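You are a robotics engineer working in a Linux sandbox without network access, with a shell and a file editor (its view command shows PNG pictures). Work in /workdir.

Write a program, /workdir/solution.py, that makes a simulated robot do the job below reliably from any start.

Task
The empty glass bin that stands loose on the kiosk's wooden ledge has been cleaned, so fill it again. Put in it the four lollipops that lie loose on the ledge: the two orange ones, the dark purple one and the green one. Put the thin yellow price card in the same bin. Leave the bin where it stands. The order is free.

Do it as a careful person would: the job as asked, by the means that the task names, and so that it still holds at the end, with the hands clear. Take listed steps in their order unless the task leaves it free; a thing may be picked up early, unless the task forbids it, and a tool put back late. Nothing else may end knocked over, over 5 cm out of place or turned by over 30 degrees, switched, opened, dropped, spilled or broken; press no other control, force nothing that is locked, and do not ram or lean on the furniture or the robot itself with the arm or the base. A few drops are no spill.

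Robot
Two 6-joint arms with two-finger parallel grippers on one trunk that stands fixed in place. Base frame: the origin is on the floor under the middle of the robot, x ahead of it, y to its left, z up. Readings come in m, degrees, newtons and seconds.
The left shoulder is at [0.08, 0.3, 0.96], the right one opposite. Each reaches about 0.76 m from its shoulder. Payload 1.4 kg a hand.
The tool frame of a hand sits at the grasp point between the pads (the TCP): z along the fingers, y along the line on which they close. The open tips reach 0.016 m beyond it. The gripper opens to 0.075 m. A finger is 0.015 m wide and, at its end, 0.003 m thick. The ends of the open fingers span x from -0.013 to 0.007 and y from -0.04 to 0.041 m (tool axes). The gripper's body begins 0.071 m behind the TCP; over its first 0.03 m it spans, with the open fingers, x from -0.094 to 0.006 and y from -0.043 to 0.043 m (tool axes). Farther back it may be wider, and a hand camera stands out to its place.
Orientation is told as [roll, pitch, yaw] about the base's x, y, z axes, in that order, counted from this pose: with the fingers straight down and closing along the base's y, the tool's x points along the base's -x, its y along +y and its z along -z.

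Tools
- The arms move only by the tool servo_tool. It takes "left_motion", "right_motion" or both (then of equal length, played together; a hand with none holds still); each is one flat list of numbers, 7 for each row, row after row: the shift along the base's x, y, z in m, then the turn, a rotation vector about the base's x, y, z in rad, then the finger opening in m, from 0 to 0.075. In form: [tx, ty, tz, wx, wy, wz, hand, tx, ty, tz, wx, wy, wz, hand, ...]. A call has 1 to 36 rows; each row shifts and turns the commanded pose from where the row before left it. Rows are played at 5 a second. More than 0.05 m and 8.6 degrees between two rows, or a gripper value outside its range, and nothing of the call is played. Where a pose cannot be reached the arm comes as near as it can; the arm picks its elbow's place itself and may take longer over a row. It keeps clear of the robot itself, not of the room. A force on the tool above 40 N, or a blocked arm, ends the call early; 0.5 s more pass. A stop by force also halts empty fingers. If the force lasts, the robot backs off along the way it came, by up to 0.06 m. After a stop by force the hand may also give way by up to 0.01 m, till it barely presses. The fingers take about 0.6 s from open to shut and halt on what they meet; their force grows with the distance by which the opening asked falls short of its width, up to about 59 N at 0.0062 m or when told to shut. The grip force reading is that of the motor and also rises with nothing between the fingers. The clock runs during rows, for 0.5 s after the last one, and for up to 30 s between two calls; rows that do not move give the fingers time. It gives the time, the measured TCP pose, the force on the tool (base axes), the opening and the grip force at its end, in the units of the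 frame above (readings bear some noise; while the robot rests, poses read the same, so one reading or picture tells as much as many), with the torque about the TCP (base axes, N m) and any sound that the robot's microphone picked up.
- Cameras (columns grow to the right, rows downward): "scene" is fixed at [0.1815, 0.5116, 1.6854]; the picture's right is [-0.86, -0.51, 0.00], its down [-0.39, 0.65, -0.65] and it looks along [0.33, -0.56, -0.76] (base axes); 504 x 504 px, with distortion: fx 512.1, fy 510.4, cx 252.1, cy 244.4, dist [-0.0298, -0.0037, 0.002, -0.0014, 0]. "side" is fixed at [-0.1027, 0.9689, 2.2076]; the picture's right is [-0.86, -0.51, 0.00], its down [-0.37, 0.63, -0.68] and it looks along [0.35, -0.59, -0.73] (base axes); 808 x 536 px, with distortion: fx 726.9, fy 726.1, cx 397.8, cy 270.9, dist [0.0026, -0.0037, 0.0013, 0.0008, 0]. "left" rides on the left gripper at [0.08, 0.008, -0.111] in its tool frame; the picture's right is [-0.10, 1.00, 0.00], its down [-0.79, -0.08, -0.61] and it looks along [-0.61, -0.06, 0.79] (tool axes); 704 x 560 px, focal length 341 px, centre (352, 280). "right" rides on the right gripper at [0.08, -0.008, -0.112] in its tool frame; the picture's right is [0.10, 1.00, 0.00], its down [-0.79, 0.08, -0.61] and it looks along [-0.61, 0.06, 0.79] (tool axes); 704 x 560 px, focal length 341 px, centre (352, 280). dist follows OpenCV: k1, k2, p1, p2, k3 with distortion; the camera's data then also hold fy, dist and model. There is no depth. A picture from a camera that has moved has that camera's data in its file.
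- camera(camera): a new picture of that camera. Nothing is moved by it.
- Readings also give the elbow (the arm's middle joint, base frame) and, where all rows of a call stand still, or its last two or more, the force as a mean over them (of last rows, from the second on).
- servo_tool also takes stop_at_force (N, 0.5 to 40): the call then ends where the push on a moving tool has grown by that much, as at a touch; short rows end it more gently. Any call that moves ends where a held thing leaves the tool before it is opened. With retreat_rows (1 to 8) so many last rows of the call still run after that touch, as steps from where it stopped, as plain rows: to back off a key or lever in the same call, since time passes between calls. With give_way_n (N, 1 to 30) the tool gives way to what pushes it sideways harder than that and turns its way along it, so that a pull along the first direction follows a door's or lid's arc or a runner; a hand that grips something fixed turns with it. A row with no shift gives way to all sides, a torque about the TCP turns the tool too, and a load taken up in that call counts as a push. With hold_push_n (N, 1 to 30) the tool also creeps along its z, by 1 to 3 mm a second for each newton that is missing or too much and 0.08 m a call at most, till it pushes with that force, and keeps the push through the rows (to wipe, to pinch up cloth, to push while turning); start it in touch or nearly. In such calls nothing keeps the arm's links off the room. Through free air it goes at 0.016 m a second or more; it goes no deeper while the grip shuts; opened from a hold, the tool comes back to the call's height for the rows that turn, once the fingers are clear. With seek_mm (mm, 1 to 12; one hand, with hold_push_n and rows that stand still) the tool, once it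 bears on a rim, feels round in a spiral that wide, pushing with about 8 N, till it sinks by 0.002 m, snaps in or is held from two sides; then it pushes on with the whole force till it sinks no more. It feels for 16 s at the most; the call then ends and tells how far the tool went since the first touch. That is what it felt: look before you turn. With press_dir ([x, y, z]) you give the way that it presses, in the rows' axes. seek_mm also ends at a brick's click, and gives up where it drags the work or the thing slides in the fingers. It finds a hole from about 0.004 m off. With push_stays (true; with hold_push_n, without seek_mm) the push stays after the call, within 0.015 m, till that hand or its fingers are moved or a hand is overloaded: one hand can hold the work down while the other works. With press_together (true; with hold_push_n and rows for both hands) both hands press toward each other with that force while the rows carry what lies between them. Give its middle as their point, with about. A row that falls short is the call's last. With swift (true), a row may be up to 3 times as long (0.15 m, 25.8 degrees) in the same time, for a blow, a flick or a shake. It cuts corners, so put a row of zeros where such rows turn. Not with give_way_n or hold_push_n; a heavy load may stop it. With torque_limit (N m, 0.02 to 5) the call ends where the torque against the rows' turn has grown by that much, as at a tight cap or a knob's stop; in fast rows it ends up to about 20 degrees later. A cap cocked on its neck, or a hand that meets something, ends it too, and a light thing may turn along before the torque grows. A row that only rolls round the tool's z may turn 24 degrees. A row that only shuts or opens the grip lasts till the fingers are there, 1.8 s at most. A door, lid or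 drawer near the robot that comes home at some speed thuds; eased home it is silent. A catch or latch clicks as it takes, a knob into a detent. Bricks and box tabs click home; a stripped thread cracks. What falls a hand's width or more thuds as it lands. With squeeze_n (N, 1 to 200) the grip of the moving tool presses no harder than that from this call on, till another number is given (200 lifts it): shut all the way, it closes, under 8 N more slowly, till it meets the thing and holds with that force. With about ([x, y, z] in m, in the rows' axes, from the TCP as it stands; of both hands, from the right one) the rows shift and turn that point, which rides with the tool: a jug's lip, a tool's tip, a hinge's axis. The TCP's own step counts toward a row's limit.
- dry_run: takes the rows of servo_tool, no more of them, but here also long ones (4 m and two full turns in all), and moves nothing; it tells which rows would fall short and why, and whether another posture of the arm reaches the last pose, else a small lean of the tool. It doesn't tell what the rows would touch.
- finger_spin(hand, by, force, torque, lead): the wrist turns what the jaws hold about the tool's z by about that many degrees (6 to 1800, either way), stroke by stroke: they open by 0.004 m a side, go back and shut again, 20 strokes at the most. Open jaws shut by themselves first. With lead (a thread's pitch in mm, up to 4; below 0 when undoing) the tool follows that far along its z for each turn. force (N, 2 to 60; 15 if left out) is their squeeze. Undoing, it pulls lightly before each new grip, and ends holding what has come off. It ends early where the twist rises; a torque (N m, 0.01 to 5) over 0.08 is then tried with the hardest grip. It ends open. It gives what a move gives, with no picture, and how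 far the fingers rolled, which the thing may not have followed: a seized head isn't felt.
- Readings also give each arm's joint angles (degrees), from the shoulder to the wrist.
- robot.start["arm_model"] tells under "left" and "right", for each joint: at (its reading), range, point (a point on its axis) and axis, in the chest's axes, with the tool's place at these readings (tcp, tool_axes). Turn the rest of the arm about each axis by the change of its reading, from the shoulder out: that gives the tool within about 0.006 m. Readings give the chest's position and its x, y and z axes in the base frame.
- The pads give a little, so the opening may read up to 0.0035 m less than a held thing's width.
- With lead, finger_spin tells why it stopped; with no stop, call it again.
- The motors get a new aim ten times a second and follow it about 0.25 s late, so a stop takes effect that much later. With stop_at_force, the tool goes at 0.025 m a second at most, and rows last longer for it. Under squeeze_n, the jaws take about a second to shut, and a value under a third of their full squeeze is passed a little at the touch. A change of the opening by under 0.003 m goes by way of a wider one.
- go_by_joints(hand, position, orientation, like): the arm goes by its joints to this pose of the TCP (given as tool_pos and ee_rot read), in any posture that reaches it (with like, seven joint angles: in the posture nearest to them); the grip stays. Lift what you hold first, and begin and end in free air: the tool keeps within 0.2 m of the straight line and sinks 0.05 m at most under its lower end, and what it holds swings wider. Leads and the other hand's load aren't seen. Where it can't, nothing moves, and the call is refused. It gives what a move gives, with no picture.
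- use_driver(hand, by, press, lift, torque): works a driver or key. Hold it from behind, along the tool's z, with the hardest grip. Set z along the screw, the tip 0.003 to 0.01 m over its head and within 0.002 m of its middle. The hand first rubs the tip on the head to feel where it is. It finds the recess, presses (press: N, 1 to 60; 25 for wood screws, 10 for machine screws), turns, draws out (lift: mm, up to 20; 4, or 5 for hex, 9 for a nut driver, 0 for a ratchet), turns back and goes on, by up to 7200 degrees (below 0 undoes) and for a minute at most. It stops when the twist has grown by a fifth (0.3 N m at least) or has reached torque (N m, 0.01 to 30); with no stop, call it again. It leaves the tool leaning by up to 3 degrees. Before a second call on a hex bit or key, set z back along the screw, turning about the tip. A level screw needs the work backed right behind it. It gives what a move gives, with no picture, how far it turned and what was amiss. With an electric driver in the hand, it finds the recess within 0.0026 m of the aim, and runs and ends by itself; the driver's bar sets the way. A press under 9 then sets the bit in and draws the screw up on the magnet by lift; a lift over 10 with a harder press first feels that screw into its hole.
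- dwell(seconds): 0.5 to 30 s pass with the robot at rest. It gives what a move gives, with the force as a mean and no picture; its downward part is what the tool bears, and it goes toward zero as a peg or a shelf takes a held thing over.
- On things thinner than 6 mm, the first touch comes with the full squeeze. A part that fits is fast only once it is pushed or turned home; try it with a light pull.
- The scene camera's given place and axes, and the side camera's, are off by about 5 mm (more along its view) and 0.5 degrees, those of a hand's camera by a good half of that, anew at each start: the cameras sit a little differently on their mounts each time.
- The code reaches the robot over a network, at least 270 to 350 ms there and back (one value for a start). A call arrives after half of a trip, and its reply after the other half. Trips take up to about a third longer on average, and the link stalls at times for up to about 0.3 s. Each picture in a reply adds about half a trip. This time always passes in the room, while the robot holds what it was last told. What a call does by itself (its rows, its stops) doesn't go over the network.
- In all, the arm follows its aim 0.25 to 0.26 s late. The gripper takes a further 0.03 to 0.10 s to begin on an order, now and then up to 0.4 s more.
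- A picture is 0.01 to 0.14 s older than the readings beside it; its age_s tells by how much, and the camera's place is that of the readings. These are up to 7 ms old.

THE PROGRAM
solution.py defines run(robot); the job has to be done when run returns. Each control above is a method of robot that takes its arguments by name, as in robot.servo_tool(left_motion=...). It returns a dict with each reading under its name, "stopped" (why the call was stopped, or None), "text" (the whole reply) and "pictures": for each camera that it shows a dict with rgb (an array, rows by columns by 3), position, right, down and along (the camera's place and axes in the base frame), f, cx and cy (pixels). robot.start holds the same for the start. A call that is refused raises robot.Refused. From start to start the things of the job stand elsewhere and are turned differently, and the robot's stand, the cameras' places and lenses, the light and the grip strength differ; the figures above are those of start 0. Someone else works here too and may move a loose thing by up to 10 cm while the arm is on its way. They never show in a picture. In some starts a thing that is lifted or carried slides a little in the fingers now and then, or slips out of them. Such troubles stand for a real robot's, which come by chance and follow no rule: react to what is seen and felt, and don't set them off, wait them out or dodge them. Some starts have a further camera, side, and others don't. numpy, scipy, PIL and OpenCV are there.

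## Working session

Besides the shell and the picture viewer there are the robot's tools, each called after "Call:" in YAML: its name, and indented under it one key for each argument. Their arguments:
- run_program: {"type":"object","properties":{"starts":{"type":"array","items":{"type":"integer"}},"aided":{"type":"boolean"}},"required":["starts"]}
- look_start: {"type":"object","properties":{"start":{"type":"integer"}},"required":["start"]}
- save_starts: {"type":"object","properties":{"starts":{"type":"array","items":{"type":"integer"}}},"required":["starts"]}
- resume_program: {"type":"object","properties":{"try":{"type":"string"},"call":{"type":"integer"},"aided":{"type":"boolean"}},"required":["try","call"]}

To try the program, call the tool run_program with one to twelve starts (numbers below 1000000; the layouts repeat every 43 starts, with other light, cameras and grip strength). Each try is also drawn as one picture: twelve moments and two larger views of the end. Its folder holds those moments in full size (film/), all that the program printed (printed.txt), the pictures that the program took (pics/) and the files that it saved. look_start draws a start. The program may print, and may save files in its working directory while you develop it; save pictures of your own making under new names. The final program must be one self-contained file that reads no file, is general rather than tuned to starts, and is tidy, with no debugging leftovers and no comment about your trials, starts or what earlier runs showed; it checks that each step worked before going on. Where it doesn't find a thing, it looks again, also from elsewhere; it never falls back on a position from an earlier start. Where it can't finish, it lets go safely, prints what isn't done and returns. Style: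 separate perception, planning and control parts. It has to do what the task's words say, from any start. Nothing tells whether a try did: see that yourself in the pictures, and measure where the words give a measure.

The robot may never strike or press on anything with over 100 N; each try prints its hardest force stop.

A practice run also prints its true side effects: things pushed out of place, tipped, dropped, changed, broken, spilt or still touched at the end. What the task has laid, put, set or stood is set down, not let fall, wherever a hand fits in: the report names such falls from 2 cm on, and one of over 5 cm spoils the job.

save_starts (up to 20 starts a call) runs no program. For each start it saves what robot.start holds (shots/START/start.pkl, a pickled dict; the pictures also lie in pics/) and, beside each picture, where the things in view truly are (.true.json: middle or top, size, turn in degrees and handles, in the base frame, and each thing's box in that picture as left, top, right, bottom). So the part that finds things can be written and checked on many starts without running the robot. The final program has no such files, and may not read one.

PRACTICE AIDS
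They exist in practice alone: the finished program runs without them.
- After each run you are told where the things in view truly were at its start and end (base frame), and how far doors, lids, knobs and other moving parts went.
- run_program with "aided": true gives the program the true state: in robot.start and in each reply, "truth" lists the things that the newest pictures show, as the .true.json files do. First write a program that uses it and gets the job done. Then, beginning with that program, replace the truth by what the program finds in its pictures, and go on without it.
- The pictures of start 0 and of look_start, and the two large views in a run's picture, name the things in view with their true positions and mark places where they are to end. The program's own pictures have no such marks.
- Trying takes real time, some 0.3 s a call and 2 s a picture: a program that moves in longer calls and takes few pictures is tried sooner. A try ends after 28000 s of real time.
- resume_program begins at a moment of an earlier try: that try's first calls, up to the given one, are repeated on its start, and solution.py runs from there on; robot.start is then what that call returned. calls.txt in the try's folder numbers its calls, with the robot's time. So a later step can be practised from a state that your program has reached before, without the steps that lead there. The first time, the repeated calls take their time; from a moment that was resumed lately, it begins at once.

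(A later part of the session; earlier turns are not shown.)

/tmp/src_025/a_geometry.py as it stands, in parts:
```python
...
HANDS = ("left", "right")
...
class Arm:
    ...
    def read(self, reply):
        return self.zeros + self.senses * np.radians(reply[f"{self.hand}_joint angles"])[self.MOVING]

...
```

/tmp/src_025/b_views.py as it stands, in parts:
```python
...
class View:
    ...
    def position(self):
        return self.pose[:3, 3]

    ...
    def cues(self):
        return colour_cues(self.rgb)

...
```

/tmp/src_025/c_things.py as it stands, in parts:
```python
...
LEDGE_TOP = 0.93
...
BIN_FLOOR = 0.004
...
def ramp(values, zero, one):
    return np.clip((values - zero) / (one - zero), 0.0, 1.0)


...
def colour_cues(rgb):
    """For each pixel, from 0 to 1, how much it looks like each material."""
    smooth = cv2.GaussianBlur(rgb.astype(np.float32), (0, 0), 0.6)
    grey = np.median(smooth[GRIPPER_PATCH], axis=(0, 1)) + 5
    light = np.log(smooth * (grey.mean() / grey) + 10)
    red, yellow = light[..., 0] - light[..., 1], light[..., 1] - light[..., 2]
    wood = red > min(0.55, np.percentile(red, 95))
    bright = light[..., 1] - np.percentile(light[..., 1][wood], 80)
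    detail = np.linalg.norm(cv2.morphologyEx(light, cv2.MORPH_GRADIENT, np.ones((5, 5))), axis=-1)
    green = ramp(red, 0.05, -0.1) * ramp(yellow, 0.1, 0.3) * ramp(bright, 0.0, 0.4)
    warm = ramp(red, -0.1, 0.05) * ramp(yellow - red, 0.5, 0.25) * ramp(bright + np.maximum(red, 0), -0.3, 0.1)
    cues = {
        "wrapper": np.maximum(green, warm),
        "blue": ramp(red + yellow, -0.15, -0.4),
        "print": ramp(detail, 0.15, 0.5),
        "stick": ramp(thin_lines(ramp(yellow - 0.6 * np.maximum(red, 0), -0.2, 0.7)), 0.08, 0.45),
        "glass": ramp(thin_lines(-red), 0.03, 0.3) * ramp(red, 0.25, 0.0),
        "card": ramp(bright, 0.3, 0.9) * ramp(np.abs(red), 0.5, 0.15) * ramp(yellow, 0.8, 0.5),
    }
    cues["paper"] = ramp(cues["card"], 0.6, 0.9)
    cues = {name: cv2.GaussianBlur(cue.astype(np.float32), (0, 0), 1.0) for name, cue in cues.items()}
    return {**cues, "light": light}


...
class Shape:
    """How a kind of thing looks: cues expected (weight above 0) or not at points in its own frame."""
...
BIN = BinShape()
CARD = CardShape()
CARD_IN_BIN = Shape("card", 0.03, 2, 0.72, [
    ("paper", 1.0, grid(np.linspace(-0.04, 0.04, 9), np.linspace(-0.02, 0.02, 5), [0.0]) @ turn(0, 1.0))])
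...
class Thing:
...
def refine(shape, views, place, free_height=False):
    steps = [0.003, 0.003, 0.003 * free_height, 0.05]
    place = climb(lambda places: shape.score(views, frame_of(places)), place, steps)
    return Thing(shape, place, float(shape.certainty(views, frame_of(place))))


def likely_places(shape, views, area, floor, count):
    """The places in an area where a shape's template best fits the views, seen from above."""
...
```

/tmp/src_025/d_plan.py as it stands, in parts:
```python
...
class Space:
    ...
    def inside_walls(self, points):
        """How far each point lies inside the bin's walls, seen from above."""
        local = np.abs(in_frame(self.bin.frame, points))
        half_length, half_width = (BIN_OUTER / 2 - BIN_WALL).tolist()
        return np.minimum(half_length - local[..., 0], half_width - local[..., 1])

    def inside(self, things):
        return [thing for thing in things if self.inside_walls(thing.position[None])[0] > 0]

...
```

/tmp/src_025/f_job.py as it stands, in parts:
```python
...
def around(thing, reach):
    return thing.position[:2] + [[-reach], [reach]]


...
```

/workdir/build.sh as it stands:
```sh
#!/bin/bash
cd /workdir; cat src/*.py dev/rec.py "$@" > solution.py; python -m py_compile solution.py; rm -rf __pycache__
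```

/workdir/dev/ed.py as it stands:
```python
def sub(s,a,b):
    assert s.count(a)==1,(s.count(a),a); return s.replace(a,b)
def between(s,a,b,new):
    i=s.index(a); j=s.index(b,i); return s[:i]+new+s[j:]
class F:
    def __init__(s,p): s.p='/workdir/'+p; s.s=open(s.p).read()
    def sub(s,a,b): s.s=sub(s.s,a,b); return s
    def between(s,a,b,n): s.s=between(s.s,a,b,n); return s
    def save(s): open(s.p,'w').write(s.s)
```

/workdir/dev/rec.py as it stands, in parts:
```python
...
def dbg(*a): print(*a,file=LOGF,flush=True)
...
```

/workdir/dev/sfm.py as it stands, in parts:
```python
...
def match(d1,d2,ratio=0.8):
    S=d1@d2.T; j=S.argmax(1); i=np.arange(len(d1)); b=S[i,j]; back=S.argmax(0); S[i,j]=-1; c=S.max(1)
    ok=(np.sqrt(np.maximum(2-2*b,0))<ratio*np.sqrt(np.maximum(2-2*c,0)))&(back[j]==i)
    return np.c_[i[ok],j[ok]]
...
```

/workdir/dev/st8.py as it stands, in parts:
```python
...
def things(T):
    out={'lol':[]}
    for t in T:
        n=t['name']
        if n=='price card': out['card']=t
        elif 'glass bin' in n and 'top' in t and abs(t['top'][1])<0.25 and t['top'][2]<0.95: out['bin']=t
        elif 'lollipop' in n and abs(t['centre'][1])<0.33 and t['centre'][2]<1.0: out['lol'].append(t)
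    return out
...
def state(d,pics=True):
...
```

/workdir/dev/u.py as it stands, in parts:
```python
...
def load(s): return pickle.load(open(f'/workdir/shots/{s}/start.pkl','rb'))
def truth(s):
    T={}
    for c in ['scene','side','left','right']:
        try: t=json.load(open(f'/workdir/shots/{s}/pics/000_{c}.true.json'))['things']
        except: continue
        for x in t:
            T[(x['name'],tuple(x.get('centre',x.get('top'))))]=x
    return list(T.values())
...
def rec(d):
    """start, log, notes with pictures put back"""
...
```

```bash
cd /workdir/dev; cat > t22.py <<'E'
from st8 import *
import glob,os
for d in sorted(os.path.basename(x) for p in sys.argv[1:] for x in glob.glob(f'/workdir/runs/{p}*')):
    st,log,notes=pickle.load(open(f'/workdir/runs/{d}/rec.pkl','rb'))
    L=open(f'/workdir/runs/{d}/dbg.txt').read().split('\n')
    out=[]
    f=lambda t:'%d(%d,%d°)'%(1e3*(t['centre'][2]-.93),1e3*(t.get('foot_top_z',[t['centre'][2]])[0]-.93),t.get('tilt',0))
    for k,l in enumerate(L):
        m=re.match(r'\[c(\d+) p\d+\] release (\w+) ([\d.]+)',l)
        if not m: continue
        c=int(m[1]); X=[things(log[k][2].get('truth',[])) for k in (c-2,c-1,c,c+2)]
        if float(m[3])<0.03 and all('card' in x for x in X): print(d,*[f(x['card']) for x in X],L[k-1].split('entered')[-1])
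E
OMP_NUM_THREADS=1 python t22.py 025 024
```

```text
024_start134 57(13,52°) 47(8,50°) 31(12,17°) 31(12,17°)  [1.8 1.8 5.8] [ 0.5 -0.8  0.1] F [4.8, 1.9, 1.7] lows [2, 5, 5]
024_start135 39(7,55°) 25(4,32°) 25(4,32°) 25(4,32°)  [ 0.6  0.1 -1.6] [-0.2  0.3  0.1] F [-10.3, -5.8, -2.7] lows [1, 5, -2]
024_start138 61(20,52°) 56(11,51°) 43(17,27°) 43(17,27°)  [ 2.5 -3.5 14.2] [ 0.5 -2.1 -0.5] F [-1.8, -1.0, 1.5] lows [3, 5, 14, 12]
024_start145 -929(-930,180°) -929(-930,180°) -929(-930,180°) -929(-930,180°)  [-0.2  0.6 -0.2] [ 0.1  0.1 -0.1] F [2.4, 1.6, 1.5] lows [3, 0]
024_start147 61(22,41°) 49(12,39°) 30(18,11°) 30(18,11°)  [ 2.9  2.9 11.4] [ 0.6 -2.2 -0. ] F [-2.4, -2.5, -1.0] lows [3, 10, 9]
024_start151 47(7,46°) 40(4,42°) 28(5,23°) 28(5,23°)  [-0.6 -0.5  1.2] [-0.  -0.3 -0.2] F [-4.5, -1.5, -1.8] lows [1, 1]
024_start153 62(24,43°) 33(12,23°) 33(12,23°) 33(12,23°)  [ 4.8  1.6 13. ] [ 0.6 -1.9  0. ] F [-1.2, -1.6, -0.5] lows [6, 12, 11]
024_start154 38(7,57°) 26(4,40°) 26(4,40°) 26(4,40°)  [0.9 0.2 0.6] [-0.2 -0.2 -0. ] F [-7.3, -3.6, -3.0] lows [1, 1]
024_start155 44(7,50°) 28(4,40°) 28(4,40°) 28(4,40°)  [-0.3  0.5 -1. ] [-0.1  0.   0. ] F [-6.1, -3.9, -3.6] lows [0, 7, 4, -4, -1]
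024_start160 49(7,55°) 43(4,52°) 33(4,33°) 33(4,33°)  [-0.9  0.   1.4] [ 0.  -0.2  0.1] F [-2.6, -0.4, -1.0] lows [2, 7, 1]
024_start162 49(7,43°) 42(5,38°) 26(4,24°) 26(4,24°)  [ 1.3 -0.5 -0.4] [ 0.1 -0.2 -0.1] F [2.5, 4.4, 1.3] lows [2, 2, -4, 0]
024_start163 40(7,53°) 28(4,44°) 28(4,44°) 28(4,44°)  [-1.4  1.7 -4.6] [-0.3  0.5  0.3] F [10.1, 2.3, 1.5] lows [7, 11, -6, 1, -5]
025_start177 66(27,43°) 62(26,36°) 32(24,8°) 32(24,8°)  [-0.7  2.6  9.6] [ 0.7 -1.1  0.7] F [-3.5, -1.6, -2.3] lows [2, 8, 9]
025_start180 51(19,51°) 28(4,40°) 28(4,40°) 28(4,40°)  [-0.4  0.7 -0.8] [-0.1  0.2 -0. ] F [6.1, 2.0, 1.3] lows [4, 5, 2, 1, -1]
025_start181 44(9,41°) 38(10,30°) 26(10,16°) 26(10,16°)  [ 1.3 -0.6  1. ] [ 0.2 -0.3  0. ] F [-3.7, -5.2, -2.7] lows [0, 4, 1, 1]
025_start184 44(4,52°) 36(4,41°) 31(4,33°) 31(4,33°)  [ 0.1  0.4 -0.5] [ 0.2 -0.1  0. ] F [3.6, 2.8, 1.6] lows [4, 4, 3, 3, 0]
025_start188 54(15,40°) 47(15,31°) 32(31,1°) 32(31,1°)  [1.5 1.8 0.8] [ 0.3 -0.7  0.2] F [-0.7, -1.5, 0.6] lows [-1, 3, 2, 3, 1]
025_start194 50(9,51°) 41(4,48°) 32(12,26°) 32(12,26°)  [0.1 0.7 1.2] [ 0.6  0.1 -0.1] F [-9.5, -4.6, -3.3] lows [3, 1]
025_start196 58(14,45°) 42(7,38°) 32(25,7°) 32(25,7°)  [ 2.5 -0.7  6.7] [-0.5 -1.   0. ] F [-0.8, 0.3, 0.9] lows [0, 7, 7]
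025_start197 40(7,55°) 21(4,27°) 21(4,27°) 21(4,27°)  [-0.2  0.3  0.8] [-0.2 -0.   0.1] F [-9.7, -3.8, -3.5] lows [0, 1]
025_start198 56(18,47°) 51(17,48°) 41(9,54°) 41(9,54°)  [-0.  -1.7  5.5] [ 0.7 -0.8  0. ] F [2.9, 2.1, 2.7] lows [1, 6, 5]
025_start200 47(18,51°) 27(4,42°) 27(4,42°) 27(4,42°)  [ 1.2 -0.1 -0.5] [ 0.   0.4 -0.1] F [-10.5, -4.4, -2.2] lows [5, -1]
025_start203 50(9,56°) 46(9,48°) 23(4,23°) 23(4,23°)  [1.9 2.7 6.3] [ 0.8 -0.9 -0.1] F [2.7, 0.2, 1.0] lows [2, 5, 5]
025_start206 42(12,54°) 29(4,41°) 29(4,41°) 29(4,41°)  [-0.4  1.2 -2.1] [0.1 0.1 0.2] F [-2.9, -0.5, -1.7] lows [1, 10, 0, -2, -2]
```

```bash
cd /workdir/dev; cat > t23.py <<'E'
from st8 import *
import glob,os
for d in sys.argv[1:]:
    st,log,notes,arms,space,V=state(d); L=open(f'/workdir/runs/{d}/dbg.txt').read().split('\n'); out=[]
    for k,l in enumerate(L):
        m=re.search(r'find bin (\d+) \[(.*?)\]',l)
        if m: n=int(m[1]); space.bin=Thing(BIN,np.array([float(x) for x in m[2].split()]),1)
        if 'contents' in l:
            e=int(re.search(r' p(\d+)\]',l)[1]); views=V[e-n:e]
            c=[refine(CARD_IN_BIN,views,p,True) for p in likely_places(CARD_IN_BIN,views,around(space.bin,0.05),LEDGE_TOP+BIN_FLOOR,4)]
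            c=max(space.inside(c),key=lambda t:t.certainty,default=None)
            t=views[-1].truth.get('card'); isin=any('card' in v.truth and abs(v.truth['card']['centre'][1]-space.bin.position[1])<0.07 and v.truth['card']['centre'][2]>0.935 for v in views)
            if c and (isin or c.certainty>0.6): out.append('%s p%d n%d %.2f w%d z%d|'%('IN' if isin else 'no',e,n,c.certainty,1e3*space.inside_walls(c.position[None])[0],1e3*(c.position[2]-.93)))
    print(d,*out,flush=True)
E
export OMP_NUM_THREADS=1; (timeout 560 python t23.py $(ls ../runs | grep -E '^025' | head -6) > /tmp/a.txt 2>&1 &) ; timeout 560 python t23.py $(ls ../runs | grep -E '^025' | tail -6) > /tmp/b.txt 2>&1; sleep 15; cat /tmp/a.txt /tmp/b.txt
```

```text
025_start177 no p28 n12 0.72 w51 z6| no p36 n2 0.71 w50 z10| IN p65 n2 1.00 w52 z27| IN p77 n12 0.99 w52 z27|
025_start180 IN p67 n2 1.00 w51 z29| IN p79 n12 0.82 w51 z29|
025_start181 IN p66 n2 1.00 w36 z7| IN p78 n12 0.95 w50 z33|
025_start184 no p34 n2 0.75 w34 z15| no p43 n2 0.71 w20 z32| IN p70 n2 0.96 w40 z27| IN p82 n12 0.86 w28 z18|
025_start188 IN p63 n2 1.00 w41 z16| IN p75 n12 0.99 w38 z27|
025_start194 no p28 n12 0.64 w51 z4| no p34 n2 0.66 w36 z17| IN p67 n2 1.00 w30 z19| IN p79 n12 0.99 w47 z38|
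025_start196 no p34 n2 0.64 w48 z5| IN p63 n2 1.00 w53 z28| IN p75 n12 0.99 w52 z28|
025_start197 no p34 n2 0.64 w38 z9| no p43 n2 0.66 w52 z24| IN p67 n2 1.00 w38 z28| IN p79 n12 0.92 w46 z32|
025_start198 no p28 n12 0.62 w50 z13| no p34 n2 0.88 w14 z35| no p40 n2 0.84 w50 z28| no p54 n2 0.73 w25 z26| IN p65 n2 0.67 w45 z50| IN p77 n12 0.72 w50 z51|
025_start200 IN p66 n2 1.00 w22 z22| IN p78 n12 0.85 w18 z20|
025_start203 no p43 n2 0.60 w50 z27| IN p70 n2 0.96 w44 z26| IN p82 n12 0.91 w45 z30|
025_start206 no p28 n12 0.65 w42 z8| no p54 n2 0.60 w39 z24| IN p63 n2 1.00 w30 z32| IN p75 n12 0.87 w20 z24|
```

```bash
cd /workdir/dev; python m.py 025_start198 3 0.7 33-34 64-65 68-69 2>&1 | tail -1; cat m.py | head -20
```

```text
from u import *
d=sys.argv[1]; cols=int(sys.argv[2]); sc=float(sys.argv[3])
files=sorted([f for f in glob.glob(f'/workdir/runs/{d}/pics/*.png') if not os.path.basename(f).startswith('000')],key=lambda f:int(os.path.basename(f).split('_')[0]))
ims=[]
for a in sys.argv[4:]:
    r=a.split('-')
    for k in range(int(r[0]),int(r[-1])+1):
        im=cv2.imread(files[k-1])[...,::-1].copy()
        if im.shape[0]==560: im=im[:400,82:622].copy()
        cv2.putText(im,str(k),(5,25),0,0.9,(255,255,0),2); ims.append(im)
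save('m.png',montage(ims,cols,sc))
```

View /workdir/v/m.png

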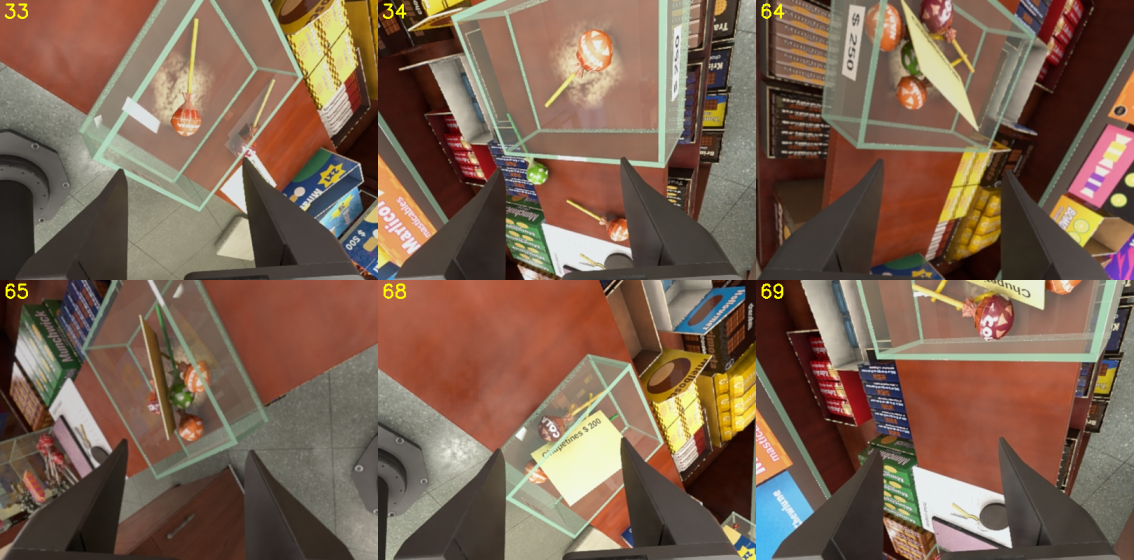

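```bash
cd /workdir/dev; cat > t24.py <<'E'
from st8 import *
import glob,os
def variants(v):
    li=v.cues['light']; red,yellow=li[...,0]-li[...,1],li[...,1]-li[...,2]
    if 'p0' not in v.cues:
        v.cues['p0']=v.cues['paper']
        v.cues['p1']=v.cues['paper']*ramp(yellow-red,0.05,0.15).astype('f')
        v.cues['p2']=v.cues['paper']*ramp(yellow-red,0.12,0.22).astype('f')
for d in sys.argv[1:]:
    st,log,notes,arms,space,V=state(d); L=open(f'/workdir/runs/{d}/dbg.txt').read().split('\n'); res={}
    for k,l in enumerate(L):
        m=re.search(r'find bin (\d+) \[(.*?)\]',l)
        if m: n=int(m[1]); space.bin=Thing(BIN,np.array([float(x) for x in m[2].split()]),1)
        if 'contents' in l:
            e=int(re.search(r' p(\d+)\]',l)[1]); views=V[e-n:e]
            isin=any('card' in v.truth and abs(v.truth['card']['centre'][1]-space.bin.position[1])<0.07 and v.truth['card']['centre'][2]>0.935 for v in views)
            for v in views: variants(v)
            for cue in ('p0','p1','p2'):
                S=Shape('card',0.03,2,0.7,[(cue,1.0,CARD_IN_BIN.layers[0][2])])
                c=[refine(S,views,p,True) for p in likely_places(S,views,around(space.bin,0.05),LEDGE_TOP+BIN_FLOOR,4)]
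                res.setdefault(cue,[[],[]])[isin].append(max([t.certainty for t in space.inside(c)],default=0))
            for v in views: v.__dict__.pop('cues',None)
    print(d,*['%s no %.2f in %s |'%(c,max(r[0]),np.round(r[1],2)) for c,r in res.items()],flush=True)
E
export OMP_NUM_THREADS=1; (timeout 570 python t24.py $(ls ../runs | grep -E '^025') > /tmp/a.txt 2>&1 &) ; timeout 570 python t24.py $(ls ../runs | grep -E '^024' ) > /tmp/b.txt 2>&1; sleep 5; cat /tmp/a.txt /tmp/b.txt
```

```text
025_start177 p0 no 0.72 in [1.   0.99] | p1 no 0.54 in [1.   0.91] | p2 no 0.37 in [0.99 0.79] |
025_start180 p0 no 0.59 in [1.   0.82] | p1 no 0.36 in [1.   0.79] | p2 no 0.36 in [1.   0.73] |
025_start181 p0 no 0.53 in [1.   0.95] | p1 no 0.36 in [1.   0.93] | p2 no 0.32 in [1.   0.91] |
025_start184 p0 no 0.75 in [0.96 0.86] | p1 no 0.33 in [0.96 0.85] | p2 no 0.30 in [1.   0.84] |
025_start188 p0 no 0.59 in [1.   0.99] | p1 no 0.33 in [1.   0.98] | p2 no 0.29 in [0.89 0.82] |
025_start194 p0 no 0.66 in [1.   0.99] | p1 no 0.46 in [1.   0.99] | p2 no 0.46 in [1.   0.99] |
025_start196 p0 no 0.64 in [1.   0.99] | p1 no 0.38 in [1.   0.99] | p2 no 0.65 in [1.   0.98] |
025_start197 p0 no 0.66 in [1.   0.92] | p1 no 0.45 in [1.   0.83] | p2 no 0.38 in [0.9  0.64] |
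025_start198 p0 no 0.88 in [0.67 0.72] | p1 no 0.54 in [0.62 0.66] | p2 no 0.50 in [0.61 0.59] |
025_start200 p0 no 0.51 in [1.   0.85] | p1 no 0.38 in [1.   0.84] | p2 no 0.38 in [1.   0.84] |
025_start203 p0 no 0.60 in [0.96 0.91] | p1 no 0.40 in [0.95 0.89] | p2 no 0.40 in [0.95 0.83] |
025_start206 p0 no 0.65 in [1.   0.87] | p1 no 0.53 in [1.   0.86] | p2 no 0.51 in [1.   0.85] |
024_start134 p0 no 0.67 in [1.   0.99] | p1 no 0.55 in [0.99 0.57] | p2 no 0.53 in [0.88 0.37] |
024_start135 p0 no 0.53 in [1.   0.97] | p1 no 0.31 in [1.   0.91] | p2 no 0.28 in [1.   0.86] |
024_start138 p0 no 0.57 in [0.96 0.9 ] | p1 no 0.40 in [0.89 0.6 ] | p2 no 0.29 in [0.78 0.43] |
024_start145 p0 no 0.58 in [] | p1 no 0.31 in [] | p2 no 0.44 in [] |
024_start147 p0 no 0.70 in [1.   0.99] | p1 no 0.38 in [1.   0.93] | p2 no 0.62 in [0.96 0.83] |
024_start151 p0 no 0.68 in [1.   0.93] | p1 no 0.40 in [1.   0.86] | p2 no 0.38 in [0.95 0.74] |
024_start153 p0 no 0.65 in [1.   0.94] | p1 no 0.32 in [1.   0.65] | p2 no 0.23 in [0.96 0.52] |
024_start154 p0 no 0.81 in [1.   0.89] | p1 no 0.48 in [1.  0.8] | p2 no 0.38 in [1.   0.62] |
024_start155 p0 no 0.83 in [0.92 0.85] | p1 no 0.47 in [0.92 0.79] | p2 no 0.46 in [0.92 0.65] |
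024_start160 p0 no 0.57 in [0.98 0.9 ] | p1 no 0.34 in [0.98 0.88] | p2 no 0.34 in [0.98 0.84] |
024_start162 p0 no 0.82 in [0.99 0.97] | p1 no 0.42 in [0.75 0.7 ] | p2 no 0.44 in [0.56 0.13] |
024_start163 p0 no 0.73 in [1.   0.79] | p1 no 0.60 in [0.59 0.68] | p2 no 0.53 in [0.24 0.47] |
```

```bash
cd /workdir/dev; python - <<'E'
from ed import *
f=F('src/c_things.py')
f.sub('''    cues["paper"] = ramp(cues["card"], 0.6, 0.9)
''','''    cues["paper"] = ramp(cues["card"], 0.6, 0.9) * ramp(yellow - red, 0.05, 0.15)
''').sub('Shape("card", 0.03, 2, 0.72, [','Shape("card", 0.03, 2, 0.63, [').save()
E
cat > t25.py <<'E'
from st8 import *
import glob,os
for d in sorted(os.path.basename(x) for p in sys.argv[1:] for x in glob.glob(f'/workdir/runs/{p}*')):
    try: st,log,notes=pickle.load(open(f'/workdir/runs/{d}/rec.pkl','rb'))
    except Exception: continue
    out=[]; prev=None; known={}
    for i,(n,kw,r) in enumerate(log):
        T=things(r.get('truth',[])); tcp=[np.array(r[h+'_tool_pos']) for h in HANDS if h+'_tool_pos' in r]
        op=[r[h+'_opening'] for h in HANDS if h+'_opening' in r]
        cur={'card':[np.array(T['card']['centre'])] if 'card' in T else [],'bin':[np.array(T['bin']['top'])] if 'bin' in T else [],'lol':[np.array(t['centre']) for t in T['lol']]}
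        for k,ps in cur.items():
            for p in ps:
                old=known.setdefault(k,[])
                if old and min(np.linalg.norm(p-o) for o in old)>0.012 and p[2]<0.9405 and tcp and (k!='card' or 'hold_push_n' not in kw) and i>0 and (k!='lol' or len(old)>=4):
                    out.append('%s c%d %s d%d tcp%d;'%(k,i+1,(p*1e3).round(),1e3*min(np.linalg.norm(p-o) for o in old),1e3*min(np.linalg.norm(p-t) for t in tcp)))
                if not old or min(np.linalg.norm(p-o) for o in old)>0.004: old.append(p)
        if r.get('stopped'): out.append('STOP c%d %s;'%(i+1,r['stopped'][:50]))
    print(d,*out)
E
OMP_NUM_THREADS=1 python t25.py 017 02
```

```text
017_start46
017_start65 bin c156 [658.  46. 934.] d17 tcp51;
017_start69
017_start74
017_start94 lol c79 [774. 214. 912.] d86 tcp129; bin c155 [639. 104. 934.] d106 tcp154;
017_start98 lol c99 [ 657. -141.  940.] d105 tcp248; STOP c99 stopped in row 7 (left hand): the held thing left ; lol c191 [746. 218. 931.] d21 tcp30;
023_start114 card c242 [ 650. -241.  931.] d68 tcp78;
023_start137
023_start141
024_start134
024_start135
024_start138
024_start145 card c275 [ 510. -167.  940.] d12 tcp58; card c276 [ 473. -245.    3.] d930 tcp947;
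024_start147
024_start151
024_start153
024_start154
024_start155
024_start160 card c227 [ 651. -153.  931.] d58 tcp75;
024_start162 card c226 [ 597. -104.  931.] d60 tcp68;
024_start163
025_start177
025_start180
025_start181
025_start184
025_start188
025_start194
025_start196
025_start197
025_start198
025_start200
025_start203
025_start206
```

```bash
cd /workdir; ./build.sh
```

```text
(no output)
```

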